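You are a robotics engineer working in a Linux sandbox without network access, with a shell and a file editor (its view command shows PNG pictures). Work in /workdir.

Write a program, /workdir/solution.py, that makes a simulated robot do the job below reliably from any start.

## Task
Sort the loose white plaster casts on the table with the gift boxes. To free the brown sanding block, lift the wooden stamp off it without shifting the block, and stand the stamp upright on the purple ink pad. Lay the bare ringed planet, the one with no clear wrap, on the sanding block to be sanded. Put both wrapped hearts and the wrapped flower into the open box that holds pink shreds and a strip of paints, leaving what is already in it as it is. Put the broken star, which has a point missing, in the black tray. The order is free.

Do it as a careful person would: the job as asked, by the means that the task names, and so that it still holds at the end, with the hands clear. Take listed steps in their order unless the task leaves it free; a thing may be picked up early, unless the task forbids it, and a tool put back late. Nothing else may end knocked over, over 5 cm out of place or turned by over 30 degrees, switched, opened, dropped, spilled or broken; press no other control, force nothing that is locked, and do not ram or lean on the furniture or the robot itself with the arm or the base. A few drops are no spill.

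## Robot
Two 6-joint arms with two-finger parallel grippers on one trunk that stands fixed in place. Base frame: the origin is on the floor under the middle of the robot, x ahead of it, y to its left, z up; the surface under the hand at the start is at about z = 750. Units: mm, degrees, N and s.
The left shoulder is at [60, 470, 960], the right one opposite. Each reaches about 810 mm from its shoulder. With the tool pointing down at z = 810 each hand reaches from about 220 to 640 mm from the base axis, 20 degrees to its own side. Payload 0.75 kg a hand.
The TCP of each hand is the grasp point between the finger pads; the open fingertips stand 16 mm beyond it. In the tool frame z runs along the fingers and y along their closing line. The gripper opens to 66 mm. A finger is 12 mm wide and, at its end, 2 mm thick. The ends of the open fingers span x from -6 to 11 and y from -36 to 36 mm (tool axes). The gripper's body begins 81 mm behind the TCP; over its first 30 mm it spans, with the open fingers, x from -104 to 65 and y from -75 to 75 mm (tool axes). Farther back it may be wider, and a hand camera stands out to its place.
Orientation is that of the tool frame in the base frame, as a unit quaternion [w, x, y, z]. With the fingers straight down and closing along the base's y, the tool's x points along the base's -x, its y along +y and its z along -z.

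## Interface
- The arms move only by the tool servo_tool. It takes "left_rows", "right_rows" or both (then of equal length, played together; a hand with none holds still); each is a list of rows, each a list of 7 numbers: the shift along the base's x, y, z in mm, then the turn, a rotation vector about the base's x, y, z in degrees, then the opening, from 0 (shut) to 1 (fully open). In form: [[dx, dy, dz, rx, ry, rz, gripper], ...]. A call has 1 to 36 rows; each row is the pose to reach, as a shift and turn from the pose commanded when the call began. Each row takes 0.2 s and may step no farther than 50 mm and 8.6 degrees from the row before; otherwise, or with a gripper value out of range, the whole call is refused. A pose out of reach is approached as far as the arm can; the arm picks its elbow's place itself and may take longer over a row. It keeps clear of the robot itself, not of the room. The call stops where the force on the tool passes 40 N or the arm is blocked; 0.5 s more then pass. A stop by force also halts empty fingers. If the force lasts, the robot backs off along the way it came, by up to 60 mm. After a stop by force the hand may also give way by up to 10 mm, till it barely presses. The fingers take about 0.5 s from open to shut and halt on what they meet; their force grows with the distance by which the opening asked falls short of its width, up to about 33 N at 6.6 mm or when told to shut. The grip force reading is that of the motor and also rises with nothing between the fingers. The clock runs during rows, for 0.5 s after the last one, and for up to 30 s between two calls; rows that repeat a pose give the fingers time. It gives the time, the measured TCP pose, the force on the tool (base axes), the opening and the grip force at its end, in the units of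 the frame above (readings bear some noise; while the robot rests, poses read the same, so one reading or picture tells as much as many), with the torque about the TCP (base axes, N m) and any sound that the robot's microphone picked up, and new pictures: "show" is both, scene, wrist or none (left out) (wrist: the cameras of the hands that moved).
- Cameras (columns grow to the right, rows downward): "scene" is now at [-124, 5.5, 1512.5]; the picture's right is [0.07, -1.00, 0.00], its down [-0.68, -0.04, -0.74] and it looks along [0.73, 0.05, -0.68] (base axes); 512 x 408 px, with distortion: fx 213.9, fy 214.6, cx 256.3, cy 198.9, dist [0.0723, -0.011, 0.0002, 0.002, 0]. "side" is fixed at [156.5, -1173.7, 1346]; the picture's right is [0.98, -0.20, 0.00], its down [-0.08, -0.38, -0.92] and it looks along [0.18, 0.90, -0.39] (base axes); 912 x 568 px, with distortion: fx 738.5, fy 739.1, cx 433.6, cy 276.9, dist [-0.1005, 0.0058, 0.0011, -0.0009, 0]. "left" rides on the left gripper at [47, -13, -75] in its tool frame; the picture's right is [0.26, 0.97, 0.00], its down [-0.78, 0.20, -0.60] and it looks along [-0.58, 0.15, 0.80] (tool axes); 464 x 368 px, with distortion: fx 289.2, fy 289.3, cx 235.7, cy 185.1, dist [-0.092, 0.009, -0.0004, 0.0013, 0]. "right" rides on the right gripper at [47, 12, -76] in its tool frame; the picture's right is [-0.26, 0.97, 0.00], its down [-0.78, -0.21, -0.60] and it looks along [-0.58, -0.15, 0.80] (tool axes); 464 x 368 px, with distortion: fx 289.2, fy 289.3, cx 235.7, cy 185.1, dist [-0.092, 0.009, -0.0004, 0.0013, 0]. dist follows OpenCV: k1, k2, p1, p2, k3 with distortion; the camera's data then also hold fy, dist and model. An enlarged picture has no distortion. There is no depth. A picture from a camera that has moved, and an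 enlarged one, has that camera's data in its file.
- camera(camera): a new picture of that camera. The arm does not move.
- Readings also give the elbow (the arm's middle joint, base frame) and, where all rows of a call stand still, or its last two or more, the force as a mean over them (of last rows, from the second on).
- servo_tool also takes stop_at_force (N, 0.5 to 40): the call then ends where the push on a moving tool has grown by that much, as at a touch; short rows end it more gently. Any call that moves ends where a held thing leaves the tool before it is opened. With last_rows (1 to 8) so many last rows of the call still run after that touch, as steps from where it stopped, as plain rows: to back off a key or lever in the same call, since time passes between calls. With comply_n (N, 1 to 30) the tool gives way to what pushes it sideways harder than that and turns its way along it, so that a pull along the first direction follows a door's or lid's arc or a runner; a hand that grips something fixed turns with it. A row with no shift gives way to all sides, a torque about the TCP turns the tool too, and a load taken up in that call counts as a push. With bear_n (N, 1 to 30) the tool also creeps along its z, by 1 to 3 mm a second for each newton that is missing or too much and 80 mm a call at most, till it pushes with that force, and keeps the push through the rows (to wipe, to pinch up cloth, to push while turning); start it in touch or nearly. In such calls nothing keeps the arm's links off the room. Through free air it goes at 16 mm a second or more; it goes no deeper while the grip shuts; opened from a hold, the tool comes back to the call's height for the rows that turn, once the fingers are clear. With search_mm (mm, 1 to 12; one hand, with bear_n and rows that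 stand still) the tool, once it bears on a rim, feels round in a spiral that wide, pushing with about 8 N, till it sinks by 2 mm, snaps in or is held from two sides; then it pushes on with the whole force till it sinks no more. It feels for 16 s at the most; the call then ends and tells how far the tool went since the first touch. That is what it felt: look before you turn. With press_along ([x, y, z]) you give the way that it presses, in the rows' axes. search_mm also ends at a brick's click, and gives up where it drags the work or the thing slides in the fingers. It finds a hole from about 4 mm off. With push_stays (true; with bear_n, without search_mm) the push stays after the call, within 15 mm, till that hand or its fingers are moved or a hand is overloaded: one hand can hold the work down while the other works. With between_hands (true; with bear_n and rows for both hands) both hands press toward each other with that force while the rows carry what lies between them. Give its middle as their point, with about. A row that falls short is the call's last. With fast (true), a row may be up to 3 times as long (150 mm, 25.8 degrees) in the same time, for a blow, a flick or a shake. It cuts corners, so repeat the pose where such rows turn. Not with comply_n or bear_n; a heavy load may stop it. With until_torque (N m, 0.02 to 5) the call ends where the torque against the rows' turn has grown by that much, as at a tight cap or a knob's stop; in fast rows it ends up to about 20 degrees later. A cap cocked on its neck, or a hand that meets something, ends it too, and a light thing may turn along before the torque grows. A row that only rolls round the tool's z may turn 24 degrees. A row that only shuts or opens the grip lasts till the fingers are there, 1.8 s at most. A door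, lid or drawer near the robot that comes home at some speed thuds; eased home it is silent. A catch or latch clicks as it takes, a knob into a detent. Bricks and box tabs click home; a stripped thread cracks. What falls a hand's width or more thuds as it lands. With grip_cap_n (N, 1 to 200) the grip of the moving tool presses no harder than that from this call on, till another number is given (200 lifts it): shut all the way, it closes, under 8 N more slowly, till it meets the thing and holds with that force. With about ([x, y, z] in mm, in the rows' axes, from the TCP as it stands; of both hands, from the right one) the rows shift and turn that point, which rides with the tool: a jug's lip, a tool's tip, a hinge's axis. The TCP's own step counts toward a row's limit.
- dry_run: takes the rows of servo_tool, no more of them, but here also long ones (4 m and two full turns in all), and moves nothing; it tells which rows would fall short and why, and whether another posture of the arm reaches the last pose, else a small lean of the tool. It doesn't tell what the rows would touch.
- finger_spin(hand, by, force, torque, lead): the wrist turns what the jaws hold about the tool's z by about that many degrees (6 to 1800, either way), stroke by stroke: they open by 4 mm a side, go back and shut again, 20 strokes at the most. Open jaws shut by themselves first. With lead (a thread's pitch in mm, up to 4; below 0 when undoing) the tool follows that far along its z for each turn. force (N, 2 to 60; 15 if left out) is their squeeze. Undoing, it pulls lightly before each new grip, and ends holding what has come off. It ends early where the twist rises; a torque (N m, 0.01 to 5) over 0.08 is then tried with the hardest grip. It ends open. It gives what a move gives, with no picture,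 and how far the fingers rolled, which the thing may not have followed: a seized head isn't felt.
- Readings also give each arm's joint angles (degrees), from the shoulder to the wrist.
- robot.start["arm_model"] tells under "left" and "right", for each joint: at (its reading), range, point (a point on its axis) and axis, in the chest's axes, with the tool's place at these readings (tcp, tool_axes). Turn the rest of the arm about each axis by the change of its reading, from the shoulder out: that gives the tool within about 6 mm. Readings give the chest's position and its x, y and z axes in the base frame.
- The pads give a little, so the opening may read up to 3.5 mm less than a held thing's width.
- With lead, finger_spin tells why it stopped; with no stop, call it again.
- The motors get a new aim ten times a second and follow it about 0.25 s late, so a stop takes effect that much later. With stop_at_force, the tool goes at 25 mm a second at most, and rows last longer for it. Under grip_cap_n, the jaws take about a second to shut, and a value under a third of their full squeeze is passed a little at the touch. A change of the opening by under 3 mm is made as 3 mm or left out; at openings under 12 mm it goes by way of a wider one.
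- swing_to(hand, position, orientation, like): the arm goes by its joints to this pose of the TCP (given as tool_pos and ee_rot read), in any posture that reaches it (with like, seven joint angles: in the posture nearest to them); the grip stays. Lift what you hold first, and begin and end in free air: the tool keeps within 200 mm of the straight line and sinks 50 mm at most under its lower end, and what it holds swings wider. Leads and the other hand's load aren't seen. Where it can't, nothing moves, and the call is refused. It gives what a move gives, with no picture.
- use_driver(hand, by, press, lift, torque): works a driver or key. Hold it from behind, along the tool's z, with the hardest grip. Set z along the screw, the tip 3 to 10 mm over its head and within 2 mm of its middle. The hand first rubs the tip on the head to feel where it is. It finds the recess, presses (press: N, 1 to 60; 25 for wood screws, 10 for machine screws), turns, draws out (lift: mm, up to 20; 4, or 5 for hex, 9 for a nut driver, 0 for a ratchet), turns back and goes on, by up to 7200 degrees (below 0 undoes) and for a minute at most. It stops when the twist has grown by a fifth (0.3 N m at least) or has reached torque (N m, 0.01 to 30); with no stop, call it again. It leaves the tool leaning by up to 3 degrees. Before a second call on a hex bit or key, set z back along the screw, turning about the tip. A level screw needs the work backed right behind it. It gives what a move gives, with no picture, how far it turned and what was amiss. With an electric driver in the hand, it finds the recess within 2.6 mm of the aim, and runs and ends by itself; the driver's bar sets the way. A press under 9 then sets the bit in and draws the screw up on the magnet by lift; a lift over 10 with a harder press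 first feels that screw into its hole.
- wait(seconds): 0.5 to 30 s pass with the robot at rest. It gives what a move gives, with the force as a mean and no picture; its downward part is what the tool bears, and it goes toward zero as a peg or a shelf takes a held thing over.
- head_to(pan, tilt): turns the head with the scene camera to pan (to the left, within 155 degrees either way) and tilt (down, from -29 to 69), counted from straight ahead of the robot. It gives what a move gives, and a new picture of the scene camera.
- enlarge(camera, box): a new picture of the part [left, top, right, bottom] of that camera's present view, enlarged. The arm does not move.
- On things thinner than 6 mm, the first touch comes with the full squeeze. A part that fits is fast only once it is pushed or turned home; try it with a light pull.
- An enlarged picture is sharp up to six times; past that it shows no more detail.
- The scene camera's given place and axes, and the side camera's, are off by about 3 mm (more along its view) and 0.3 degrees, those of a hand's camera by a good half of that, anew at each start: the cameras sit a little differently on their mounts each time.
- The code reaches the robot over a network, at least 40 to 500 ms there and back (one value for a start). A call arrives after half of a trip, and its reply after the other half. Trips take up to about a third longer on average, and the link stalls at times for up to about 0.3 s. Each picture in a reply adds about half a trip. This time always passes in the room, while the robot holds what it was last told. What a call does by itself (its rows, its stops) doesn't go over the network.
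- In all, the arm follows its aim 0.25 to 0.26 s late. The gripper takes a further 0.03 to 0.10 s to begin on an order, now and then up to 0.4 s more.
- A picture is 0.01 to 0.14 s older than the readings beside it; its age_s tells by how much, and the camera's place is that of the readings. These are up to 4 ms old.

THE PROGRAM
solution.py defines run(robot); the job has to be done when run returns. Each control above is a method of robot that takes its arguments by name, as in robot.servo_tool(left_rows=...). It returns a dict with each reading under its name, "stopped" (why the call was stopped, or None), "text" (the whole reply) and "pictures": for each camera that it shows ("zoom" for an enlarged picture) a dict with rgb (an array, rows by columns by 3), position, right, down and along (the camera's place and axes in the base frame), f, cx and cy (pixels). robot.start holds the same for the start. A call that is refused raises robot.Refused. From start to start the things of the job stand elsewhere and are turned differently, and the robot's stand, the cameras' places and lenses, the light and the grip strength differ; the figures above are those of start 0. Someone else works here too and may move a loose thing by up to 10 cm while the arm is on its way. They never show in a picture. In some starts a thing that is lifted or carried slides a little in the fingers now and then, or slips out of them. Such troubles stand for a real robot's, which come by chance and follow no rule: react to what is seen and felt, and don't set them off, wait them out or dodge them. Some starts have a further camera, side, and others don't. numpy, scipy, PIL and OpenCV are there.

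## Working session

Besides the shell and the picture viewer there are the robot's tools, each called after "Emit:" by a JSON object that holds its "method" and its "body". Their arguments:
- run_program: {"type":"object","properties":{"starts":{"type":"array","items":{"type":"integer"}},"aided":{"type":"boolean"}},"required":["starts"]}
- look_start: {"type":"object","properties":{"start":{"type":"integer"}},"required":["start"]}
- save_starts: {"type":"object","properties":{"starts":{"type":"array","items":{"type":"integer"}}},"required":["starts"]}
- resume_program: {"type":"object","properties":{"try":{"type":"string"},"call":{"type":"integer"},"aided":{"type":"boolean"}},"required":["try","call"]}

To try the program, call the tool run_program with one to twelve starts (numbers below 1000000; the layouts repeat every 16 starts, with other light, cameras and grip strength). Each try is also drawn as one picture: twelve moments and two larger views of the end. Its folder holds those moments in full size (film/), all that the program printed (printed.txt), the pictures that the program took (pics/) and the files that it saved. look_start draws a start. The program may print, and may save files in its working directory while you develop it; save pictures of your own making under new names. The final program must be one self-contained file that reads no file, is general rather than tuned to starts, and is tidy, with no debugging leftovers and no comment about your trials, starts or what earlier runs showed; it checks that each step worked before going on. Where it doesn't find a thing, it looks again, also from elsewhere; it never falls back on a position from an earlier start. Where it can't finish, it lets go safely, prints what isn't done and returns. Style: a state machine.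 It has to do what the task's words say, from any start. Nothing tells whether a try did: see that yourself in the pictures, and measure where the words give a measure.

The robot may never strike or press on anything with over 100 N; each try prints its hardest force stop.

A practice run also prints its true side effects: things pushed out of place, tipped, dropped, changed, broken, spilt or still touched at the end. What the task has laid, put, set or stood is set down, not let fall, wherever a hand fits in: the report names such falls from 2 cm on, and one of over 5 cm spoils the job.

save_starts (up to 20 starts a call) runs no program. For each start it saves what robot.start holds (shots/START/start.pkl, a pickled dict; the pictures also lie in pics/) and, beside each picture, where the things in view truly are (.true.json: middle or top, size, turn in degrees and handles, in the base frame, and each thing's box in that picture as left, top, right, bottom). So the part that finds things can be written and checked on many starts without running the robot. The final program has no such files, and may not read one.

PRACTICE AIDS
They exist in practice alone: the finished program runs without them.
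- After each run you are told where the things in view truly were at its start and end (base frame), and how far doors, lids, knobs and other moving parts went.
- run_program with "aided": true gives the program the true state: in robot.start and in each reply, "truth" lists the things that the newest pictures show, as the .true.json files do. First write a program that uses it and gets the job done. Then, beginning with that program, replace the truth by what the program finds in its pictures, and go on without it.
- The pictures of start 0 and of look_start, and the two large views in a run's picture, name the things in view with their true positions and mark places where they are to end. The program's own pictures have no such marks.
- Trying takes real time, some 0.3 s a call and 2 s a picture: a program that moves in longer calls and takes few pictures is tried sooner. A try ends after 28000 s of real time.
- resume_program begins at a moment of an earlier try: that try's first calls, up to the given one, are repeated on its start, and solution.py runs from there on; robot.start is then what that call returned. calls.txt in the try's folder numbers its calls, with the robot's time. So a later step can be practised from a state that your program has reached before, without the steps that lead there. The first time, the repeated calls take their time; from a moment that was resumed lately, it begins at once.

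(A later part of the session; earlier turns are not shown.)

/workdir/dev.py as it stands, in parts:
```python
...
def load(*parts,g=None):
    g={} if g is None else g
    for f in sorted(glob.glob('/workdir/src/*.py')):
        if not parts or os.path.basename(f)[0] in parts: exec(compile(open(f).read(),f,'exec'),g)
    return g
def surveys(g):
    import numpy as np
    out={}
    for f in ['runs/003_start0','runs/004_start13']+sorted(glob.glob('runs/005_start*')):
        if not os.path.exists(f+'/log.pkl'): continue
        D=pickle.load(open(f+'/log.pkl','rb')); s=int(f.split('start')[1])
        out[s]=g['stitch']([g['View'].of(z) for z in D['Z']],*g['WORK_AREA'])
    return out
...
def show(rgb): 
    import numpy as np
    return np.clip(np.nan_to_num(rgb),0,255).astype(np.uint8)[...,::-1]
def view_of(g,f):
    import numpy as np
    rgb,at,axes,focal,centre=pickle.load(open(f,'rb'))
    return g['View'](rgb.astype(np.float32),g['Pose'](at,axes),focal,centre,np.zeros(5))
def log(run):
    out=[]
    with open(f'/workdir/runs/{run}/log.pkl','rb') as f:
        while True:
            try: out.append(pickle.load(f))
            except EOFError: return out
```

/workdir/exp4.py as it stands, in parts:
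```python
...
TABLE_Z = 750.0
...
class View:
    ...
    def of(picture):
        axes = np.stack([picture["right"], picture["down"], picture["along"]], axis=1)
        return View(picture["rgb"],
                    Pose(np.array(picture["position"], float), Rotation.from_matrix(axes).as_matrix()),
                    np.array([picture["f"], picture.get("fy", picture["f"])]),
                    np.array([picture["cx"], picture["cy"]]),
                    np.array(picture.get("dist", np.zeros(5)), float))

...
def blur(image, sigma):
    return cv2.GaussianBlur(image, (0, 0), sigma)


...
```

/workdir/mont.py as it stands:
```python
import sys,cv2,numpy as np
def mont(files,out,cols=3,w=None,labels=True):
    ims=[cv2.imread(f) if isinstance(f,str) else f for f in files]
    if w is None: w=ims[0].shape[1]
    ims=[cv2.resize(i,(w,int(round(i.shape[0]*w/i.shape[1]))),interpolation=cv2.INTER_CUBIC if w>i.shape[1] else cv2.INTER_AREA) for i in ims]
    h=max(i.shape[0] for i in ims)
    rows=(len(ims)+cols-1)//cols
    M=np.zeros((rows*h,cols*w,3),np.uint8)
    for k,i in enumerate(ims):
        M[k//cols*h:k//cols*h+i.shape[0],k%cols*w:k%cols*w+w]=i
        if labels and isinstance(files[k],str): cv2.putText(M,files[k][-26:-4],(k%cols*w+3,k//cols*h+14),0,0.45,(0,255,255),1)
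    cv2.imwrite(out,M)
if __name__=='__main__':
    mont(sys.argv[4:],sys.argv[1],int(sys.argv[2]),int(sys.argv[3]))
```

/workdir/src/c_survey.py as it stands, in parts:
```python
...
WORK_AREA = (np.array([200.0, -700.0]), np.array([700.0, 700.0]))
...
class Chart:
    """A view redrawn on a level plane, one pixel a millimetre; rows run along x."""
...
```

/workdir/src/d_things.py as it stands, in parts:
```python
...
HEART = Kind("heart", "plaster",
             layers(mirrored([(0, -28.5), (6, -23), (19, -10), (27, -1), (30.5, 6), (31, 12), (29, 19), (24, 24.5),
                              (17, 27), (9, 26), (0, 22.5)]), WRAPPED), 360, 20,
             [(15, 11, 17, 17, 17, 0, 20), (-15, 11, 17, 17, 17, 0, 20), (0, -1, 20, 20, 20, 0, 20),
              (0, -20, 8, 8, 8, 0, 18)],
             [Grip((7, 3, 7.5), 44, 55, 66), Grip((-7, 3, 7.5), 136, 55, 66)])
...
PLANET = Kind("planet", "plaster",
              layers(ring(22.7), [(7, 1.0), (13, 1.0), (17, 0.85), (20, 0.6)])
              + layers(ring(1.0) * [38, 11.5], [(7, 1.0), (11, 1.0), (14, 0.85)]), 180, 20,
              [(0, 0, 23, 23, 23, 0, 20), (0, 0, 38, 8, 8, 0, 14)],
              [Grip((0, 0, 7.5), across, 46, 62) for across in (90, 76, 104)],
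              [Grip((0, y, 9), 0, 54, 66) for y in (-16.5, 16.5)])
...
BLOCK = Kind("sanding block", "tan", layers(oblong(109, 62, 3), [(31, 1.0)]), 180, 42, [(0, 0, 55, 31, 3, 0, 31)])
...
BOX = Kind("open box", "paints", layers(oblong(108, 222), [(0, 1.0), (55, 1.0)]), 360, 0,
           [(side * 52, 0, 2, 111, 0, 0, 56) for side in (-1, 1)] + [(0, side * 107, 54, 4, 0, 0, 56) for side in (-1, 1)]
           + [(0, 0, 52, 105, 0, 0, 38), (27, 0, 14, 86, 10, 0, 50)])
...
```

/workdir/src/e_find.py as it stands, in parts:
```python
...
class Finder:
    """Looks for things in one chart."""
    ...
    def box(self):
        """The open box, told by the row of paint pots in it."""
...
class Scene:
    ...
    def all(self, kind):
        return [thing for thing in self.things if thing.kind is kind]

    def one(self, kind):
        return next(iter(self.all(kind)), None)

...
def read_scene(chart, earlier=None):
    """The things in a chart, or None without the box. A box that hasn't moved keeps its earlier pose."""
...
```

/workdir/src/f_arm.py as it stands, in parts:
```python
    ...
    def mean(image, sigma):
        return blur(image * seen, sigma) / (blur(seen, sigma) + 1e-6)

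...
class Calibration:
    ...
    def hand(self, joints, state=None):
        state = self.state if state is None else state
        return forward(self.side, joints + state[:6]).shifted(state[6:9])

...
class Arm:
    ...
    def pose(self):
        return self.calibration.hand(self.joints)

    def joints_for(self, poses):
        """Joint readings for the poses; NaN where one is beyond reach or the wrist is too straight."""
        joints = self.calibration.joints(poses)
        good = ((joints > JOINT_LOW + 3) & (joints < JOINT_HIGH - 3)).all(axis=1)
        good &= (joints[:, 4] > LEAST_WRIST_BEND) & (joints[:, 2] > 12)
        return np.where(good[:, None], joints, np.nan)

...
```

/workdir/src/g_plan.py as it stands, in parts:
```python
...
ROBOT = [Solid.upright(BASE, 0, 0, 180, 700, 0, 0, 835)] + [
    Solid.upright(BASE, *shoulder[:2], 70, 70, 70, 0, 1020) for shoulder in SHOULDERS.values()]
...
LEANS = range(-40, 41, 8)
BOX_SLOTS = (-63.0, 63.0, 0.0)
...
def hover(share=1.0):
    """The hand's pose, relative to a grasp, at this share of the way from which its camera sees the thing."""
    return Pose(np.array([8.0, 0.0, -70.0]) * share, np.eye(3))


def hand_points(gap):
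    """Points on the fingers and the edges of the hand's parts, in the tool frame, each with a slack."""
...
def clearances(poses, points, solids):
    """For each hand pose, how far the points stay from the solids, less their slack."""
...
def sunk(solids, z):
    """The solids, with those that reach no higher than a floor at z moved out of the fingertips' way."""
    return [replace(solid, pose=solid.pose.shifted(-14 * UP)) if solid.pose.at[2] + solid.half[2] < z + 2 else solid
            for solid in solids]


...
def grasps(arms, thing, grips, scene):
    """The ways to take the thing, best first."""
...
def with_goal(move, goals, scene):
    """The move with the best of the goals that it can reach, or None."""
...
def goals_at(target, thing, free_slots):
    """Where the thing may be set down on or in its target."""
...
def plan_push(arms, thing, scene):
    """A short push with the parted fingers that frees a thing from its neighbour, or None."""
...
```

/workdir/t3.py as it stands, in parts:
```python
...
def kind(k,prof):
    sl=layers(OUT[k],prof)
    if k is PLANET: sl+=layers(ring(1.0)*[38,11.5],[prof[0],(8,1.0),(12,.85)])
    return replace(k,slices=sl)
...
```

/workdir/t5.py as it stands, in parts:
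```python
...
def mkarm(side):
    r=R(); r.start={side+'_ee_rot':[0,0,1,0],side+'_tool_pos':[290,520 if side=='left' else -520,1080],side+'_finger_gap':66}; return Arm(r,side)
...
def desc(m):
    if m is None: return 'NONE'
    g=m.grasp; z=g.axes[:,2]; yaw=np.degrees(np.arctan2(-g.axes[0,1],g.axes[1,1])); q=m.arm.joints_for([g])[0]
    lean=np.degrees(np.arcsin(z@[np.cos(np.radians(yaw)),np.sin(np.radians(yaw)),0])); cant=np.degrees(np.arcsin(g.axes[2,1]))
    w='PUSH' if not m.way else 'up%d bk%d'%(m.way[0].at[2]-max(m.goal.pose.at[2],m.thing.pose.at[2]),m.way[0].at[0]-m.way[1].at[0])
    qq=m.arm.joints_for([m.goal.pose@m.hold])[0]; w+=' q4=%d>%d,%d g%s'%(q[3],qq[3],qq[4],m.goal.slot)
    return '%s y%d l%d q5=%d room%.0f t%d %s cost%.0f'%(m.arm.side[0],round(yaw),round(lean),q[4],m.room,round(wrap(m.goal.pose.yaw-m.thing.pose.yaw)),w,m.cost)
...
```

```bash
cd /workdir; cat > tr.py <<'E'
from dev import *
import numpy as np
np.set_printoptions(precision=1,suppress=True,linewidth=200)
run=sys.argv[1]; lo,hi=(int(sys.argv[2]),int(sys.argv[3])) if len(sys.argv)>2 else (0,9999)
last={}
for c,n,o,r in log(run):
    T=r.get('truth') or []
    if isinstance(T,dict): T=T.get('things',[])
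    out=[]
    for t in T:
        p=t.get('centre',t.get('top'))
        if p is None: continue
        key=t['name']; 
        if 'heart' in key or 'gift' in key or 'pot' in key:
            k=min([k for k in last if k[0]==key],key=lambda k:np.linalg.norm(np.subtract(last[k][0],p)),default=None)
            if k is None or np.linalg.norm(np.subtract(last[k][0],p))>12: k=(key,len(last))
        else: k=(key,0)
        v=(p,t.get('yaw',t.get('angle')))
        if k not in last and 'heart' in key or k in last and (np.linalg.norm(np.subtract(last[k][0],p))>1.1 or v[1] is not None and abs(v[1]-last[k][1])>1.1) and 'pot' not in key: out.append('%s %s %s'%(key[-14:],p,v[1]))
        last[k]=v
    if out and lo<=c<=hi: print(c,n,'; '.join(out))
E
python3 tr.py 009_start0; python3 - <<'E'
from dev import *
L=log('009_start0')
for c,n,o,r in L[125:136]: print(c,n,len(o.get('left_rows',[])),r.get('left_tool_pos'),r.get('left_force'),r.get('left_finger_gap'), len(r.get('truth') or []))
E
```

```text
1 servo_tool  plaster heart [355.0, 420.0, 760.0] -169.0;  plaster heart [363.0, 60.0, 793.0] -90.0
34 servo_tool n plaster star [327.0, -377.0, 759.0] 75.0
35 servo_tool n plaster star [506.0, -286.0, 798.0] 105.0
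37 servo_tool n plaster star [507.0, -286.0, 766.0] 106.0
39 servo_tool n plaster star [507.0, -285.0, 764.0] 106.0
60 camera paper shred [286.0, 295.0, 770.0] None; paper shred [299.0, 267.0, 781.0] None
61 servo_tool paper shred [286.0, 295.0, 770.0] None; paper shred [299.0, 267.0, 781.0] None
62 servo_tool paper shred [286.0, 295.0, 770.0] None; paper shred [299.0, 267.0, 781.0] None
63 servo_tool  plaster heart [357.0, 422.0, 760.0] -169.0; paper shred [286.0, 295.0, 770.0] None; paper shred [299.0, 267.0, 781.0] None
64 servo_tool  plaster heart [361.0, 422.0, 760.0] -166.0; paper shred [286.0, 295.0, 770.0] None; paper shred [299.0, 267.0, 781.0] None
65 servo_tool paper shred [286.0, 295.0, 770.0] None; paper shred [299.0, 267.0, 781.0] None
66 servo_tool paper shred [286.0, 295.0, 770.0] None; paper shred [299.0, 267.0, 781.0] None
74 servo_tool paper shred [286.0, 295.0, 770.0] None; paper shred [299.0, 267.0, 781.0] None
75 camera paper shred [286.0, 295.0, 770.0] None; paper shred [299.0, 267.0, 781.0] None
76 servo_tool paper shred [286.0, 295.0, 770.0] None; paper shred [299.0, 267.0, 781.0] None
77 servo_tool paper shred [286.0, 295.0, 770.0] None; paper shred [299.0, 267.0, 781.0] None
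78 servo_tool  plaster heart [361.0, 420.0, 760.0] -165.0; paper shred [286.0, 295.0, 770.0] None; paper shred [299.0, 267.0, 781.0] None
79 servo_tool  plaster heart [305.0, 329.0, 821.0] 159.0; paper shred [286.0, 295.0, 770.0] None; paper shred [299.0, 267.0, 781.0] None
80 servo_tool  plaster heart [319.0, 165.0, 821.0] 94.0; sample box [332.0, 229.0, 778.0] -88.0
81 servo_tool  plaster heart [320.0, 164.0, 799.0] 95.0; sample box [332.0, 229.0, 753.0] -88.0; sample box [332.0, 229.0, 778.0] -88.0
82 camera sample box [332.0, 229.0, 753.0] -88.0; paper shred [377.0, 195.0, 785.0] None
83 servo_tool  plaster heart [316.0, 164.0, 799.0] 92.0; sample box [329.0, 231.0, 753.0] -90.0; d plaster star [323.0, 172.0, 779.0] -53.0; plaster rocket [318.0, 230.0, 781.0] -90.0; paper shred [373.0, 196.0, 785.0] None
84 servo_tool  plaster heart [315.0, 165.0, 799.0] 92.0; sample box [328.0, 232.0, 753.0] -90.0
103 servo_tool card offcut [423.0, 71.0, 752.0] -91.0
128 servo_tool  plaster heart [363.0, 61.0, 791.0] -90.0
129 servo_tool  plaster heart [310.0, 286.0, 826.0] -106.0; paper shred [296.0, 270.0, 781.0] None; plaster planet [315.0, 294.0, 779.0] -63.0
130 servo_tool sample box [330.0, 232.0, 753.0] -91.0;  plaster heart [311.0, 285.0, 801.0] -106.0; paper shred [299.0, 271.0, 781.0] None; plaster planet [318.0, 294.0, 779.0] -64.0; plaster rocket [319.0, 231.0, 781.0] -91.0
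131 camera paper shred [287.0, 299.0, 769.0] None
132 servo_tool  plaster heart [310.0, 166.0, 798.0] 95.0; sample box [328.0, 233.0, 753.0] -91.0;  plaster heart [301.0, 278.0, 794.0] -106.0; paper shred [295.0, 272.0, 781.0] None; plaster planet [316.0, 296.0, 779.0] -64.0; paper shred [285.0, 300.0, 770.0] None; plaster rocket [317.0, 232.0, 781.0] -90.0
133 servo_tool sample box [327.0, 234.0, 753.0] -90.0; paper shred [295.0, 272.0, 781.0] None
152 servo_tool sponge [366.0, 60.0, 767.0] None
157 servo_tool stamp [357.0, -28.0, 837.0] -4.0; sanding block [364.0, -121.0, 766.0] -90.0
159 servo_tool stamp [358.0, -26.0, 804.0] -4.0
161 servo_tool stamp [357.0, -26.0, 803.0] -4.0
185 servo_tool plaster flower [365.0, 572.0, 760.0] -17.0
199 servo_tool plaster flower [363.0, 579.0, 760.0] -20.0
200 servo_tool plaster flower [337.0, 481.0, 829.0] -33.0
201 servo_tool plaster flower [307.0, 227.0, 826.0] -55.0; sample box [328.0, 234.0, 778.0] -90.0; le paint strip [356.0, 233.0, 787.0] -90.0
202 servo_tool sample box [327.0, 234.0, 753.0] -90.0; plaster flower [309.0, 224.0, 803.0] -55.0; sample box [328.0, 234.0, 778.0] -90.0
203 camera sample box [327.0, 234.0, 753.0] -90.0; sample box [328.0, 234.0, 778.0] -90.0
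204 servo_tool  plaster heart [299.0, 155.0, 796.0] 90.0; sample box [327.0, 234.0, 753.0] -90.0; plaster flower [308.0, 221.0, 801.0] -55.0; sample box [328.0, 234.0, 778.0] -90.0
205 servo_tool sample box [327.0, 234.0, 753.0] -90.0;  plaster heart [301.0, 279.0, 794.0] -109.0; d plaster star [321.0, 174.0, 779.0] -54.0
126 servo_tool 7 [358.9, 51.0, 817.9] [10.3, -21.4, -5.8] 65.9 16
127 servo_tool 7 [363.9, 56.8, 793.2] [0.3, -4.6, 7.6] 65.9 16
128 servo_tool 2 [364.7, 57.9, 789.8] [-4.4, 5.5, 4.4] 54.5 16
129 servo_tool 31 [308.1, 283.9, 825.6] [-7.6, 6.9, 3.7] 54.5 16
130 servo_tool 7 [308.9, 283.7, 801.0] [-0.2, 0.1, 9.2] 54.5 16
131 camera 0 None None None 16
132 servo_tool 2 [308.7, 284.1, 800.4] [-0.5, 0.4, 7.2] 61.3 16
133 servo_tool 9 [294.8, 275.9, 847.1] [1.0, 1.5, -10.8] 61.6 16
134 servo_tool 33 [291.0, 518.0, 1076.2] [2.4, -0.4, -8.1] 61.6 16
135 camera 0 None None None 16
136 enlarge 0 None None None 16
```

```bash
cd /workdir; ls runs/009_start0/pics | tr '\n' ' '; ls runs/009_start2/*.jpg | tr '\n' ' ' | sed 's/runs.009_start2.//g'
```

```text
000_left.json 000_left.png 000_right.json 000_right.png 000_scene.json 000_scene.png 000_side.json 000_side.png 004_scene.json 004_scene.png 005_scene.json 005_scene.png 006_zoom.json 006_zoom.png 007_zoom.json 007_zoom.png 008_zoom.json 008_zoom.png 009_zoom.json 009_zoom.png 010_zoom.json 010_zoom.png 011_zoom.json 011_zoom.png 012_zoom.json 012_zoom.png 013_zoom.json 013_zoom.png 014_zoom.json 014_zoom.png 015_zoom.json 015_zoom.png 018_left.json 018_left.png 020_left.json 020_left.png 023_left.json 023_left.png 027_right.json 027_right.png 029_right.json 029_right.png 032_right.json 032_right.png 037_right.json 037_right.png 044_right.json 044_right.png 046_right.json 046_right.png 052_scene.json 052_scene.png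 053_zoom.json 053_zoom.png 054_zoom.json 054_zoom.png 055_zoom.json 055_zoom.png 056_zoom.json 056_zoom.png 057_scene.json 057_scene.png 058_zoom.json 058_zoom.png 059_zoom.json 059_zoom.png 060_zoom.json 060_zoom.png 061_zoom.json 061_zoom.png 062_zoom.json 062_zoom.png 063_zoom.json 063_zoom.png 064_zoom.json 064_zoom.png 065_zoom.json 065_zoom.png 066_zoom.json 066_zoom.png 067_zoom.json 067_zoom.png 072_left.json 072_left.png 083_scene.json 083_scene.png 084_zoom.json 084_zoom.png 085_zoom.json 085_zoom.png 086_zoom.json 086_zoom.png 087_zoom.json 087_zoom.png 092_left.json 092_left.png 100_left.json 100_left.png 105_scene.json 105_scene.png 106_zoom.json 106_zoom.png 107_zoom.json 107_zoom.png 108_zoom.json 108_zoom.png 109_zoom.json 109_zoom.png 110_scene.json 110_scene.png 111_zoom.json 111_zoom.png 112_zoom.json 112_zoom.png 113_zoom.json 113_zoom.png 114_zoom.json 114_zoom.png 115_zoom.json 115_zoom.png 116_zoom.json 116_zoom.png 117_zoom.json 117_zoom.png 118_zoom.json 118_zoom.png 119_zoom.json 119_zoom.png 120_zoom.json 120_zoom.png 124_left.json 124_left.png 128_scene.json 128_scene.png 129_zoom.json 129_zoom.png 130_zoom.json 130_zoom.png 131_zoom.json 131_zoom.png 132_zoom.json 132_zoom.png 133_scene.json 133_scene.png 134_zoom.json 134_zoom.png 135_zoom.json 135_zoom.png 136_zoom.json 136_zoom.png 137_zoom.json 137_zoom.png 138_zoom.json 138_zoom.png 139_zoom.json 139_zoom.png 140_zoom.json 140_zoom.png 141_zoom.json 141_zoom.png 142_zoom.json 142_zoom.png 143_zoom.json 143_zoom.png 147_left.json 147_left.png 154_left.json 154_left.png 159_scene.json 159_scene.png 160_zoom.json 160_zoom.png 161_zoom.json 161_zoom.png 162_zoom.json 162_zoom.png 163_zoom.json 163_zoom.png 164_scene.json 164_scene.png 165_zoom.json 165_zoom.png 166_zoom.json 166_zoom.png 167_zoom.json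 167_zoom.png 168_zoom.json 168_zoom.png 169_zoom.json 169_zoom.png 170_zoom.json 170_zoom.png 171_zoom.json 171_zoom.png 172_zoom.json 172_zoom.png 173_zoom.json 173_zoom.png 174_zoom.json 174_zoom.png 177_right.json 177_right.png 183_right.json 183_right.png 185_right.json 185_right.png 190_scene.json 190_scene.png 191_zoom.json 191_zoom.png 192_zoom.json 192_zoom.png 193_zoom.json 193_zoom.png 194_zoom.json 194_zoom.png 195_scene.json 195_scene.png 196_zoom.json 196_zoom.png 197_zoom.json 197_zoom.png 198_zoom.json 198_zoom.png 199_zoom.json 199_zoom.png 200_zoom.json 200_zoom.png 201_zoom.json 201_zoom.png 202_zoom.json 202_zoom.png 203_zoom.json 203_zoom.png 204_zoom.json 204_zoom.png 205_zoom.json 205_zoom.png 208_left.json 208_left.png 216_scene.json 216_scene.png 217_zoom.json 217_zoom.png 218_zoom.json 218_zoom.png 219_zoom.json 219_zoom.png 220_zoom.json 220_zoom.png 223_left.json 223_left.png 231_left.json 231_left.png 236_scene.json 236_scene.png 237_zoom.json 237_zoom.png 238_zoom.json 238_zoom.png 239_zoom.json 239_zoom.png 240_zoom.json 240_zoom.png d01_scene.jpg d02_look.jpg d03_look.jpg d05_scene.jpg d06_look.jpg d08_scene.jpg d09_look.jpg d11_scene.jpg d12_look.jpg d14_scene.jpg d15_look.jpg d16_look.jpg d18_scene.jpg d19_look.jpg d21_scene.jpg d22_look.jpg d24_scene.jpg d25_look.jpg d27_scene.jpg d28_look.jpg d30_scene.jpg d31_look.jpg d33_scene.jpg d34_look.jpg d36_scene.jpg d37_look.jpg d39_scene.jpg d40_look.jpg d42_scene.jpg d43_look.jpg d45_scene.jpg d46_look.jpg d48_scene.jpg d49_look.jpg d51_scene.jpg d52_look.jpg d54_scene.jpg d55_look.jpg d57_scene.jpg 
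```

```bash
cd /workdir; R=runs/009_start0/pics; python3 mont.py v/a.png 3 464 $R/100_left.png $R/154_left.png $R/231_left.png $R/072_left.png $R/208_left.png runs/009_start2/d12_look.jpg; python3 mont.py v/b.png 1 1400 runs/009_start2/d18_scene.jpg; ls runs/009_start0/*.jpg | sed 's/runs.009_start0.//g' | tr '\n' ' '
```

```text
d01_scene.jpg d02_look.jpg d03_look.jpg d05_scene.jpg d07_scene.jpg d08_look.jpg d10_scene.jpg d11_look.jpg d13_scene.jpg d15_scene.jpg d16_look.jpg d18_scene.jpg d20_scene.jpg d21_look.jpg d23_scene.jpg d25_scene.jpg d26_look.jpg d27_look.jpg d29_scene.jpg d31_scene.jpg d32_look.jpg d34_scene.jpg d35_look.jpg d37_scene.jpg 
```

View /workdir/v/a.png

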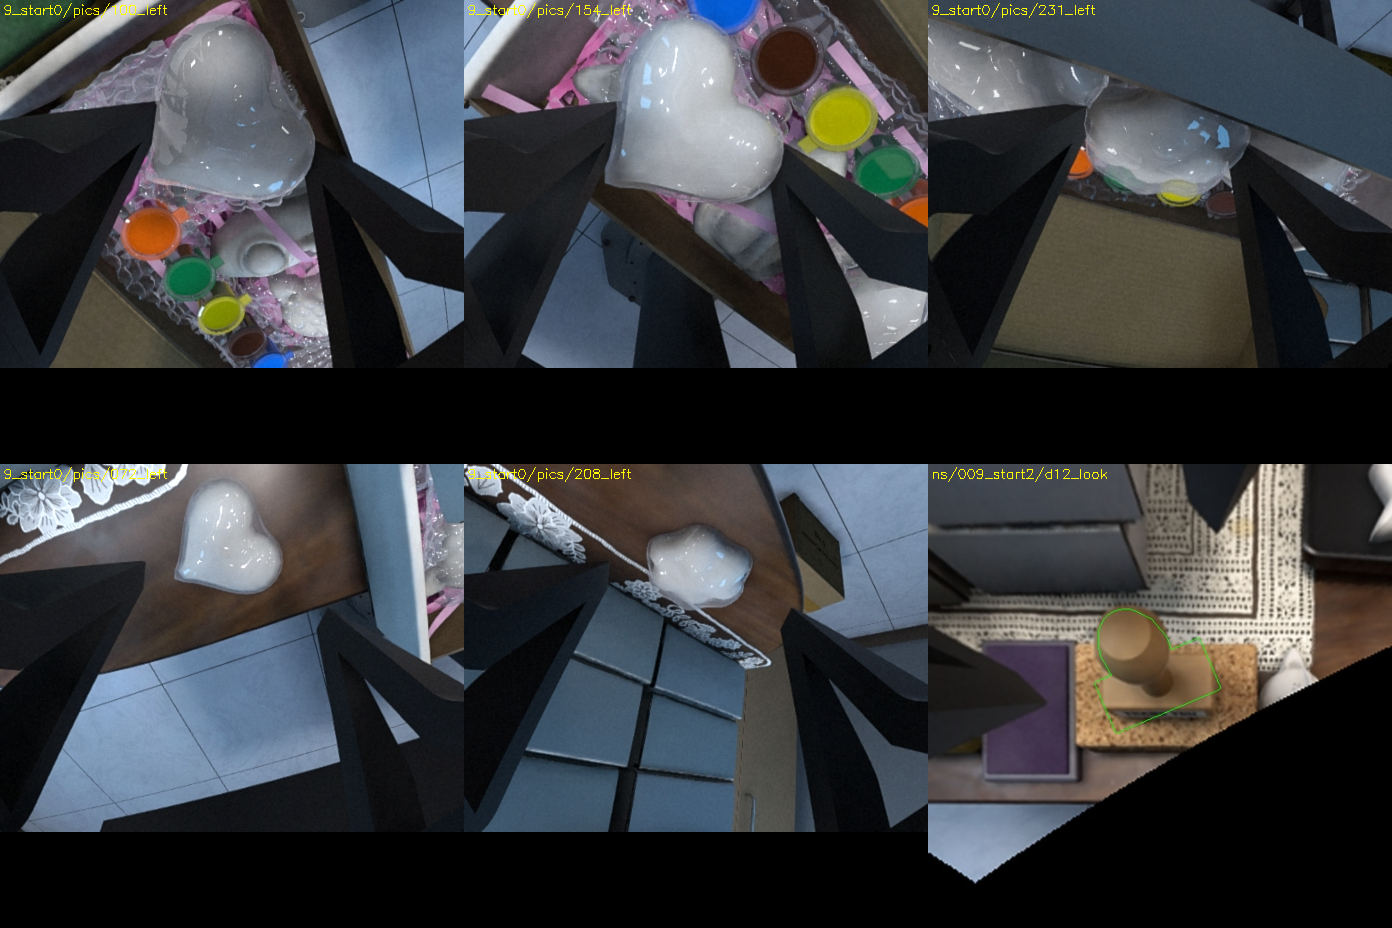

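View /workdir/v/b.png

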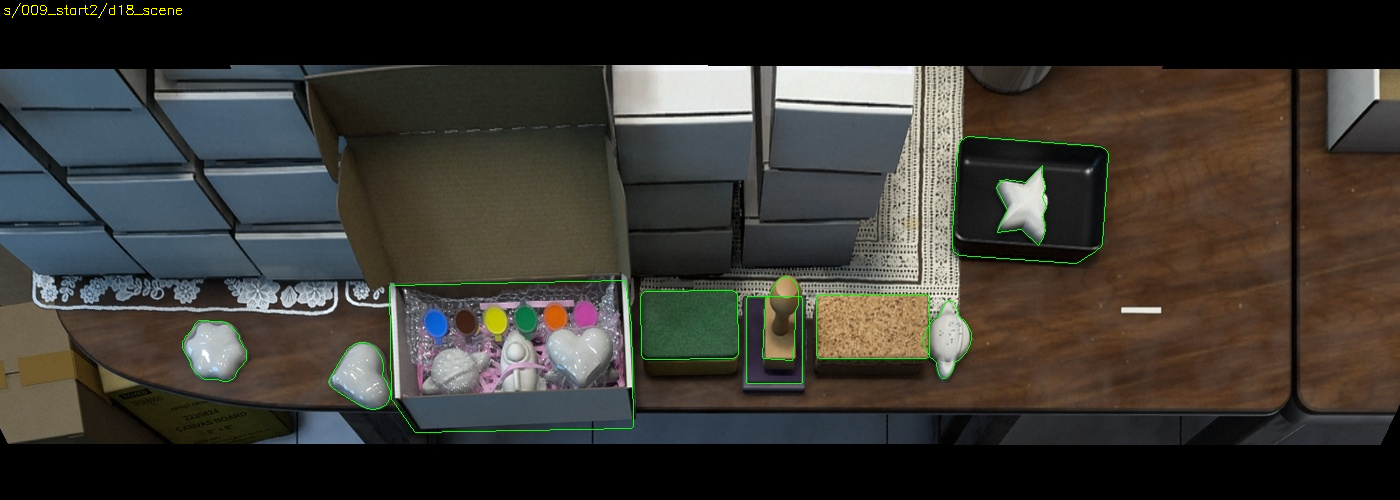

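```bash
cd /workdir; python3 - <<'E'
import cv2,numpy as np
a=cv2.imread('runs/009_start2/d21_scene.jpg')[60:460,:700]; b=cv2.imread('runs/009_start3/d08_scene.jpg')[60:460,:700]
c=cv2.imread('runs/009_start0/d37_scene.jpg')[60:460,:]; d=cv2.imread('runs/009_start1/d27_scene.jpg')
import glob
d=cv2.imread(sorted(glob.glob('runs/009_start1/d*_scene.jpg'))[-1])[30:430]
cv2.imwrite('v/a.png',np.vstack([np.hstack([a,b]),c,d]))
E
```

```text
[ WARN:0@0.019] global loadsave.cpp:275 findDecoder imread_('runs/009_start1/d27_scene.jpg'): can't open/read file: check file path/integrity
```

View /workdir/v/a.png

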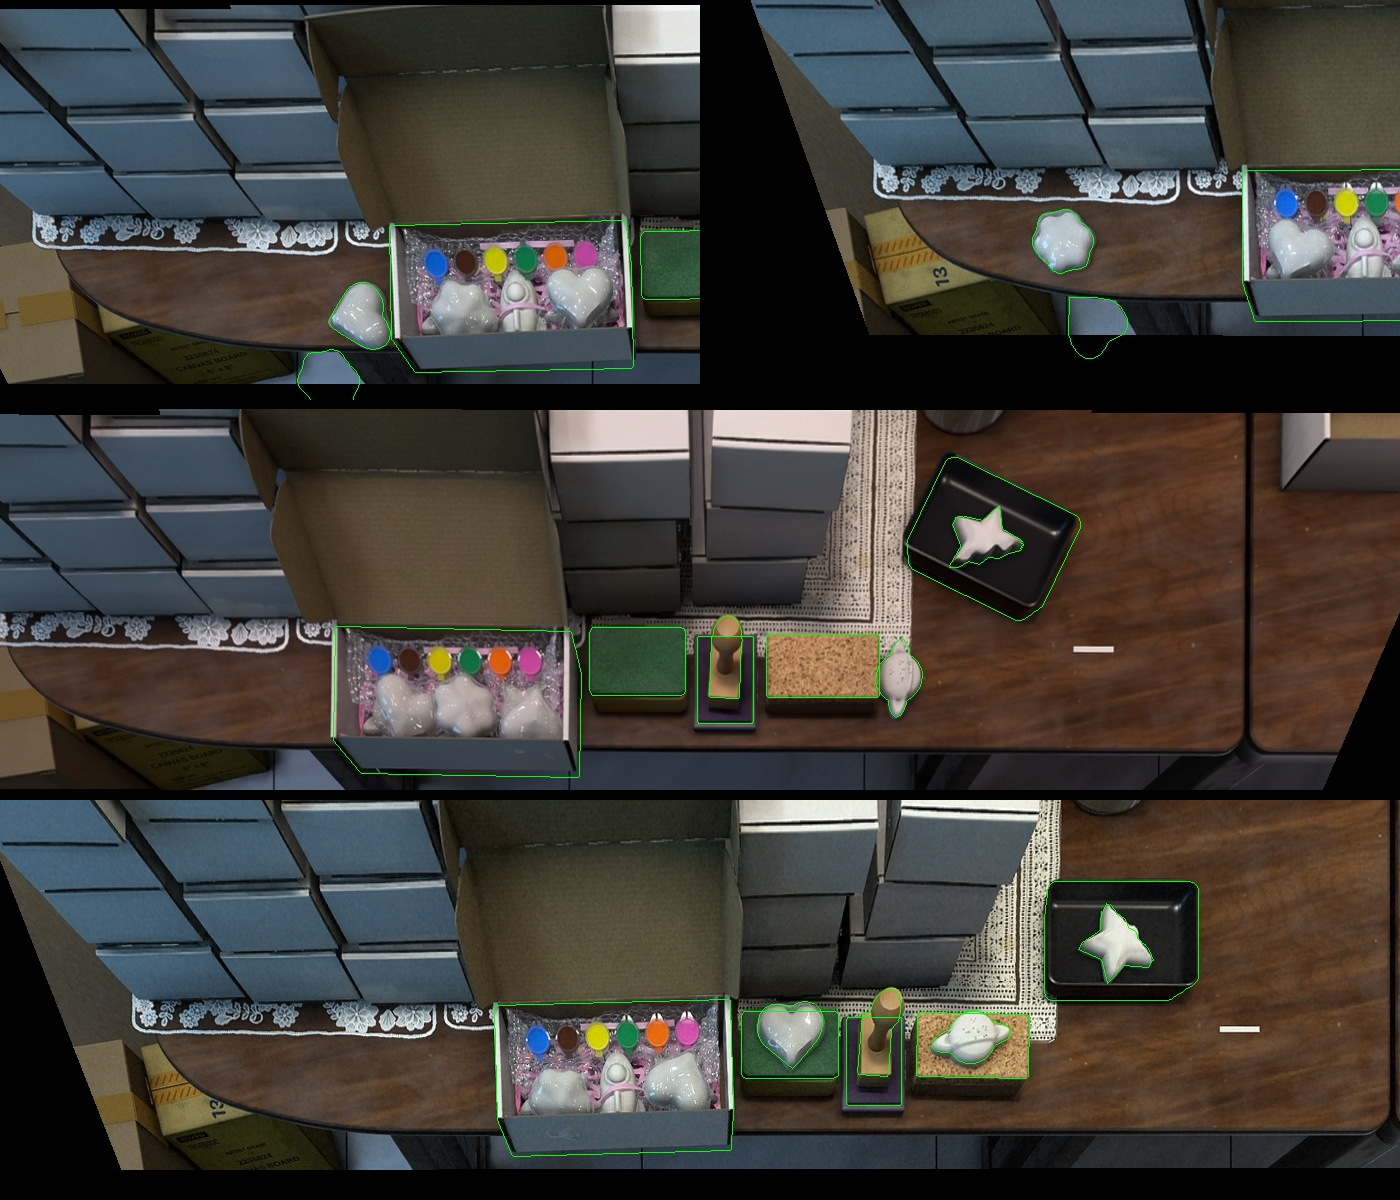

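```bash
cd /workdir; cat > t13.py <<'E'
from dev import *
load('a','b','c','d','e','f','g',g=globals())
np.set_printoptions(precision=2,suppress=True,linewidth=200)
for run in sys.argv[1:]:
  for f in sorted(glob.glob(f'runs/{run}/pics/*_left.png')+glob.glob(f'runs/{run}/pics/*_right.png'),key=lambda f:f[-9:-4]+f)[:40]:
    rgb=cv2.imread(f)[...,::-1].astype(np.float32)
    logs=np.log(blur(rgb,0.6)+2); warm,yellow=logs[...,0]-logs[...,1],logs[...,1]-logs[...,2]
    wood=(np.abs(warm-0.38)<0.14)&(np.abs(yellow-0.25)<0.25)&(logs[...,0]>3.6)
    print(f[-13:],'wood %.2f'%wood.mean(),np.exp(np.median(logs[wood],axis=0)).round() if wood.any() else '', 'mean',rgb.mean().round(),'finger',np.median(rgb[230:260,20:60].reshape(-1,3),axis=0))
E
python3 t13.py 009_start2; python3 - <<'E'
from dev import *
L=log('009_start0')
for c,n,o,r in L[180:203]: print(c,n,len(o.get('left_rows',[])),r.get('left_tool_pos'),r.get('left_force'),r.get('left_finger_gap'),r.get('left_grip_force'),r.get('left_joint angles'))
E
```

```text
/000_left.png wood 0.02 [69. 53. 45.] mean 84.0 finger [ 9. 12. 14.]
/018_left.png wood 0.00 [75. 54. 48.] mean 89.0 finger [16. 20. 23.]
/020_left.png wood 0.05 [78. 59. 48.] mean 83.0 finger [14. 21. 27.]
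/023_left.png wood 0.02 [103.  78.  66.] mean 102.0 finger [13. 14. 14.]
/137_left.png wood 0.07 [84. 61. 47.] mean 85.0 finger [17. 20. 22.]
/144_left.png wood 0.01 [56. 39. 33.] mean 79.0 finger [33. 32. 32.]
/156_left.png wood 0.08 [103.  76.  60.] mean 96.0 finger [21. 28. 33.]
/167_left.png wood 0.08 [93. 69. 55.] mean 87.0 finger [18. 24. 30.]
/182_left.png wood 0.08 [92. 68. 53.] mean 85.0 finger [17. 23. 29.]
/197_left.png wood 0.08 [89. 66. 51.] mean 83.0 finger [17.  22.  27.5]
/212_left.png wood 0.08 [93. 69. 54.] mean 87.0 finger [18. 24. 30.]
/227_left.png wood 0.08 [93. 69. 54.] mean 87.0 finger [18. 24. 30.]
/242_left.png wood 0.08 [90. 67. 52.] mean 84.0 finger [17. 23. 29.]
/257_left.png wood 0.08 [94. 70. 55.] mean 88.0 finger [18. 24. 30.]
/272_left.png wood 0.08 [92. 68. 54.] mean 86.0 finger [18. 24. 30.]
/287_left.png wood 0.08 [86. 63. 50.] mean 80.0 finger [16. 22. 27.]
/301_left.png wood 0.09 [88. 65. 51.] mean 82.0 finger [17. 22. 28.]
/315_left.png wood 0.08 [95. 70. 55.] mean 89.0 finger [19. 25. 31.]
000_right.png wood 0.12 [103.  73.  55.] mean 97.0 finger [35. 36. 39.]
027_right.png wood 0.28 [91. 63. 46.] mean 74.0 finger [21. 23. 26.]
029_right.png wood 0.23 [100.  71.  51.] mean 76.0 finger [21. 26. 33.]
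032_right.png wood 0.27 [104.  73.  56.] mean 88.0 finger [25. 23. 23.]
037_right.png wood 0.30 [97. 67. 50.] mean 71.0 finger [24. 26. 28.]
044_right.png wood 0.14 [102.  70.  50.] mean 60.0 finger [22. 25. 29.]
046_right.png wood 0.10 [127.  87.  64.] mean 58.0 finger [30. 34. 38.]
063_right.png wood 0.06 [79. 59. 47.] mean 74.0 finger [27. 24. 23.]
085_right.png wood 0.06 [89. 66. 53.] mean 83.0 finger [30. 28. 26.]
092_right.png wood 0.02 [45. 34. 25.] mean 90.0 finger [29. 27. 27.]
106_right.png wood 0.09 [108.  78.  55.] mean 86.0 finger [17. 22. 27.]
116_right.png wood 0.10 [116.  83.  60.] mean 92.0 finger [20. 24. 30.]
122_right.png wood 0.07 [101.  73.  56.] mean 66.0 finger [21. 23. 26.]
124_right.png wood 0.06 [103.  76.  60.] mean 66.0 finger [20. 23. 26.]
181 servo_tool 26 [323.4, 544.6, 817.7] [-2.4, -0.3, 2.4] 65.9 0.1 [-3.8, -0.8, 0.0, 155.5, -92.2, 16.6, 123.8]
182 camera 0 None None None None None
183 servo_tool 7 [348.8, 564.9, 788.9] [-8.8, -2.5, 6.6] 65.9 0.0 [-7.3, 11.0, 0.0, 150.6, -117.4, 19.0, 149.3]
184 servo_tool 7 [360.0, 575.9, 769.1] [-21.7, -10.4, 29.7] 65.9 0.0 [-9.6, 17.4, 0.0, 147.9, -129.4, 20.5, 160.4]
185 servo_tool 2 [358.1, 577.8, 769.0] [-4.9, -3.9, 4.7] 60.2 0.8 [-10.0, 17.2, 0.0, 147.9, -128.4, 20.4, 159.6]
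186 servo_tool 2 [359.6, 577.3, 769.9] [1.8, -1.5, -0.3] 65.9 0.0 [-9.7, 17.2, 0.0, 147.9, -128.9, 20.7, 160.3]
187 servo_tool 9 [341.7, 563.6, 818.2] [9.0, -0.2, -6.9] 65.9 0.0 [-6.8, 2.3, 0.0, 151.8, -95.3, 17.4, 128.9]
188 servo_tool 28 [288.2, 519.3, 1084.5] [1.0, -1.5, -7.7] 65.9 0.1 [-13.4, -23.6, 0.0, 108.7, 1.4, 94.9, -10.1]
189 camera 0 None None None None None
190 enlarge 0 None None None None None
191 enlarge 0 None None None None None
192 enlarge 0 None None None None None
193 enlarge 0 None None None None None
194 servo_tool 2 [288.2, 519.3, 1086.3] [2.8, -0.4, -4.6] 65.9 0.0 [-13.5, -23.7, 0.0, 108.5, 1.5, 95.0, -10.1]
195 servo_tool 27 [324.0, 550.0, 824.8] [1.4, -1.2, 3.5] 65.9 0.1 [-5.9, -2.8, 0.0, 155.9, -93.8, 15.3, 122.7]
196 camera 0 None None None None None
197 servo_tool 7 [345.2, 566.0, 788.9] [-4.6, 0.0, 5.7] 65.9 0.0 [-7.5, 10.6, 0.0, 151.0, -116.6, 18.9, 150.2]
198 servo_tool 7 [355.5, 575.0, 769.3] [-16.7, -9.4, 22.6] 65.9 0.1 [-9.4, 16.9, 0.0, 148.5, -127.7, 20.5, 160.2]
199 servo_tool 2 [354.2, 579.2, 769.3] [0.1, -1.6, 2.0] 52.9 19.3 [-10.1, 17.0, 0.0, 148.6, -128.2, 20.9, 159.8]
200 servo_tool 24 [326.4, 483.1, 836.6] [12.1, -0.1, -7.6] 52.9 19.2 [11.8, -6.4, 0.0, 155.6, -73.7, 20.5, 111.5]
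201 servo_tool 24 [298.7, 236.6, 832.9] [-6.2, 8.6, 4.5] 52.9 18.6 [61.1, 9.0, 0.0, 135.1, -54.1, 36.3, 115.0]
202 servo_tool 8 [301.3, 233.9, 810.8] [-4.3, 2.4, 10.1] 52.9 19.3 [60.9, 13.6, 0.0, 135.2, -60.4, 33.7, 122.8]
203 camera 0 None None None None None
```

```bash
cd /workdir; cat > t14.py <<'E'
from dev import *
import numpy as np,re
np.set_printoptions(precision=1,suppress=True,linewidth=200)
for run in sys.argv[1:]:
    L=log(run); D=[l for l in open(f'runs/{run}/debug.txt') if 'down miss' in l]; k=0
    for i,(c,n,o,r) in enumerate(L):
        for side in ('left','right'):
            rows=o.get(side+'_rows')
            if rows and len(rows)==2 and rows[0][6]==0 and k<len(D):
                print(run[-2:],c,side,np.array(L[i-2][3].get(side+'_force',0)),np.array(L[i-1][3][side+'_force']),np.array(r[side+'_force']),'z',L[i-1][3][side+'_tool_pos'][2],D[k].strip()[9:28]); k+=1
                if k>7: k=99
E
python3 t14.py 009_start0 009_start1 009_start2 009_start3
cat > t15.py <<'E'
from t5 import *
load('h','z',g=globals())
def scene_from(run,k=-1):
    v=view_of(globals(),sorted(glob.glob(f'runs/{run}/survey*.pkl'))[k]); return read_scene(Chart.of(v,*WORK_AREA,TABLE_Z+10))
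if __name__=='__main__':
    arms=[mkarm('left'),mkarm('right')]
    sc=scene_from('009_start0'); th=sc.one(PLANET)
    print(th.pose.at,th.pose.yaw,sc.one(BLOCK).pose.at)
    for f in PLANET.forks: print([ (round(m.room),round(m.cost)) for m in grasps(arms,th,[f],sc)[:4]])
    print(desc(plan_push(arms,th,sc)))
    sc=scene_from('009_start1'); th=sc.one(HEART); print(th.pose.at,th.pose.yaw)
    G=grasps(arms,th,HEART.grips,sc); print([(m.arm.side,round(m.room),round(m.cost)) for m in G[:20]])
    for m in G[:12]: print(desc(with_goal(m,goals_at(sc.one(BOX),th,[0.0]),sc)))
E
python3 t15.py
```

```text
t0 34 right [3.  3.2 7.8] [1.1 1.  6.3] [-0.9  0.8  7.1] z 769.3  [ 0.4 -0.6 -0.2  0
t0 63 left [1.9 0.2 7.1] [-5.6  1.4 17. ] [-1.9  4.1 10.6] z 767.2  [-0.8 -0.2  1.7 -0
t0 78 left [0.6 0.8 5.1] [ 1.9  1.3 13.7] [-1.   0.2 13.7] z 766.9  [ 0.1 -0.7  2.2 -0
t0 128 left [ 10.3 -21.4  -5.8] [ 0.3 -4.6  7.6] [-4.4  5.5  4.4] z 793.2  [ 0.5 -2.3  2.7 -0
t0 156 right [2.9 2.2 5.8] [1.9 3.5 5.9] [0.8 1.1 5. ] z 846.0  [ 0.4  0.5  0.8  0
t0 185 left [-8.8 -2.5  6.6] [-21.7 -10.4  29.7] [-4.9 -3.9  4.7] z 769.1  [-1.5 -0.1  3.1 -0
t0 199 left [-4.6  0.   5.7] [-16.7  -9.4  22.6] [ 0.1 -1.6  2. ] z 769.3  [-2.9 -1.2  3.5 -0
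t1 34 right [2.1 1.5 6.2] [-1.4  0.6  4. ] [6.2 1.  6.6] z 771.7  [-0.2 -0.8 -0.3  0
t1 52 right [0.7 2.5 5.6] [1.  3.2 5.7] [2.3 3.6 4.3] z 846.7  [ 0.1  0.3  0.3 -0
t1 70 left [ 2.5 -2.8  6.3] [-8.4  2.7  9.2] [-9.3  1.6  9.5] z 765.9  [-0.2  0.5 -0.7  0
t1 89 left [-7.9  3.   8.1] [-6.   5.7 11. ] [-8.4  6.4  7.4] z 767.4  [-0.9  1.1  1.5  0
t1 107 left [ 3.1 -2.7  5.5] [ 2.2 -1.8  6. ] [ 1.2 -3.4  7. ] z 767.9  [ 0.2  0.2  0.3 -0
t1 140 right [3.6 0.1 3.8] [ 3.1 -1.8  5.4] [6.9 0.  5.1] z 765.4  [-0.  -0.3 -0.4  0
t2 34 right [-1.6 -0.6  6. ] [-3.  -0.1  5.8] [-4.4 -2.   7.8] z 769.0  [ 2.   1.   1.   0
t2 53 right [ -6.6 -12.5   4. ] [ -7.  -12.5   4.3] [ -7.5 -13.2   2.9] z 798.8  [ 0.1  0.6  0.3  0
t2 70 right [ -6.6 -13.4   3.5] [ -6.4 -10.7   4.2] [-4.8 -6.7  3.8] z 799.0  [ 0.4  0.2  0.5  0
t2 97 right [1.6 0.5 6.7] [-8.5 -8.8  3.4] [-4.8 -4.8  3.1] z 842.3  [ 0.7 -0.9  0.  -0
t2 115 left [ 4.4 -0.5  6.3] [ 3.   0.6 13.2] [-4.3 11.8 20. ] z 767.4  [ 1.1  1.1  1.3  0
t2 142 left [ 4.2 -0.6  7.1] [ 2.7 -1.7  7.6] [ 1.  -2.1  3.3] z 766.8  [-0.5 -0.4  0.3  0
t2 156 left [4.1 0.2 7.3] [ 2.9 -1.7  7.6] [ 2.9 -3.6  4.7] z 765.7  [-0.1  0.7 -1.1  0
t2 170 left [ 3.3 -3.2  7.2] [ 4.5 -1.5  6.2] [ 3.8 -0.2  4.3] z 766.7  [-0.5 -0.4 -0.4  0
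t3 34 right [3.5 0.3 5.8] [3.9 0.1 6.4] [ 4.4 -0.7  8. ] z 771.1  [ 0.7  0.3 -0.6  0
t3 53 left [ 1.7 -1.   6.1] [-2.3  0.9  5.1] [ 2.4 -2.1  8.5] z 770.5  [ 0.1  0.5 -0.2 -0
t3 80 left [ 0.7 -3.5  7.4] [-0.3 -2.5  6.4] [-3.8  1.8  2.8] z 767.2  [-0.1  0.6  0.7 -0
t3 94 left [ 0.6 -4.   7.5] [ 1.2 -1.7  6.7] [1.6 0.1 5.5] z 766.2  [ 1.2  0.6 -0.3 -0
t3 108 left [ 3.8 -0.5  7.2] [-6.5  5.5  5.9] [-3.7  3.   5.1] z 769.5  [-0.9 -1.3  1.3 -0
t3 122 left [ 2.6 -2.6  7.4] [ 2.7 -2.3  7.7] [-3.3  2.6  3.1] z 767.4  [-0.5  0.2  0.  -0
t3 136 left [ 1.7 -0.6  6.6] [ 1.6 -1.4  7.5] [1.8 0.2 5.7] z 768.9  [-0.5 -1.6  0.3 -0
t3 150 left [ 1.9 -2.9  6.8] [ 2.6 -3.7  6.9] [ 1.3 -0.3  5.5] z 767.2  [ 0.3 -0.2  0.5  0
[ 362.  -199.5  750. ] -3.0000000000000004 [ 359. -120.  750.]
[(23, 1), (23, 1), (18, 1), (17, 1)]
[]
NONE
[412.1 -88.  782. ] -84.99999999999999
[]
```

```bash
cd /workdir; cat > t16.py <<'E'
from t15 import *
arms=[mkarm('left'),mkarm('right')]
sc=scene_from('009_start1',0); th=[h for h in sc.all(HEART) if h.pose.at[2]>760][0]; print(th.pose.at,th.pose.yaw,sc.one(BOX).pose.at)
names=['stack']*4+[t.kind.name for t in sc.things if t is not th for s in t.solids()]+['lid']*6+['robot']*3
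for k in (0,-1):
  sc=scene_from('009_start1',k); th=[h for h in sc.all(HEART) if h.pose.at[2]>760][0]
  names=['stack']*4+[t.kind.name for t in sc.things if t is not th for s in t.solids()]+['lid']*6+['robot']*3
  solids=sunk(sc.solids(without=th)+ROBOT,782)
  for g in HEART.grips:
    for flip in (0,180):
        o=[]
        for lean in LEANS:
            hold=g.hand(flip,lean); poses=[th.pose@hold@hover(s) for s in (0,.3,.6,1)]
            r=[clearances(poses,hand_points(66),[s]).min() for s in solids]; i=np.argmin(r)
            q=[a.joints_for(poses) for a in arms]
            o.append('%d:%s%.0f%s'%(lean,names[i][:3],r[i],''.join(a.side[0].upper() for a,x in zip(arms,q) if np.isfinite(x).all())))
        print(g.across,flip,' '.join(o))
  G=grasps(arms,th,HEART.grips,sc); print([(m.arm.side,round(m.room),round(m.cost)) for m in G[:20]])
  for m in G[:6]: print(desc(with_goal(m,goals_at(sc.one(BOX),th,BOX_SLOTS),sc)))
E
python3 t16.py
```

```text
[411.7 -87.5 782. ] -86.0 [375.8  80.3 750. ]
44 0 -40:spo14 -32:spo14 -24:sta9 -16:sta1 -8:sta-7 0:sta-17 8:sta-27 16:sta-37 24:sta-45 32:sta-53 40:sta-56
44 180 -40:sta-84 -32:sta-74 -24:sta-56 -16:sta-43R -8:sta-27R 0:sta-17R 8:sta-8R 16:lid-7R 24:lid3R 32:spo14R 40:spo14
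136 0 -40:sta-87R -32:sta-76R -24:sta-63R -16:sta-56R -8:sta-38R 0:sta-22R 8:sta-9R 16:lid-7R 24:lid-8LR 32:lid-6LR 40:lid-5LR
136 180 -40:lid-5LR -32:lid-7LR -24:lid-7LR -16:lid-7LR -8:lid-7R 0:sta-12R 8:sta-23R 16:sta-34R 24:sta-44R 32:sta-53R 40:sta-67R
[('right', 3, 12), ('right', 14, 12)]
r y48 l24 q5=24 room3 t0 up24 bk24 q4=1>-8,34 g-63.0 cost42
r y48 l32 q5=11 room14 t-70 up24 bk24 q4=4>-33,72 g-63.0 cost50
44 0 -40:sta-13 -32:sta-8R -24:sta-3 -16:sta-1 -8:sta-9 0:sta-18 8:sta-28 16:sta-37 24:sta-46 32:sta-54 40:sta-56
44 180 -40:sta-86 -32:sta-76 -24:sta-58 -16:sta-44R -8:sta-28R 0:sta-17R 8:sta-9R 16:lid-7R 24:sta-4R 32:sta-9R 40:sta-12
136 0 -40:sta-90R -32:sta-77R -24:sta-65R -16:sta-56R -8:sta-38R 0:sta-22R 8:sta-9R 16:lid-8R 24:lid-7LR 32:lid-7LR 40:lid-6LR
136 180 -40:lid-5LR -32:lid-8LR -24:lid-7LR -16:lid-8LR -8:lid-7R 0:sta-12R 8:sta-23R 16:sta-34R 24:sta-45R 32:sta-54R 40:sta-69R
[]
```

```bash
cd /workdir; cat > t17.py <<'E'
from t15 import *
rows=[]
fs=[sorted(glob.glob(f'runs/{r}/survey*.pkl'))[-1] for r in ['009_start0','009_start1','009_start2','009_start3']]
V=[view_of(globals(),f) for f in fs]+list(surveys(globals()).values())[1:9:2]
cols=[]
for v in V:
    ch=Chart.of(v,*WORK_AREA,TABLE_Z+10); F=Finder(ch); b=F.box()
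    r,c=(b.pose.at[:2]+[165,-510]-ch.corner[:2]).astype(int); w=np.s_[max(r-90,0):max(r-90,0)+180,c-90:c+90]
    logs=np.log(blur(ch.rgb,0.8)+2); warm=logs[...,0]-logs[...,2]
    wood=ch.seen&(np.abs(logs[...,0]-logs[...,1]-0.38)<0.14)&(np.abs(logs[...,1]-logs[...,2]-0.25)<0.25)&(logs[...,0]>3.6)
    ref=np.median(warm[wood])
    g=lambda a:np.repeat(np.clip(a[w]*255,0,255)[...,None],3,2).astype(np.uint8)
    cols.append(np.vstack([show(ch.rgb[w]*1.6),g(F.shares['black']),g((warm-ref+0.9)/1.2),g((logs[...,0]-2.5)/2.5)]))
cv2.imwrite('v/a.png',np.hstack(cols))
E
python3 t17.py
```

```text
(no output)
```

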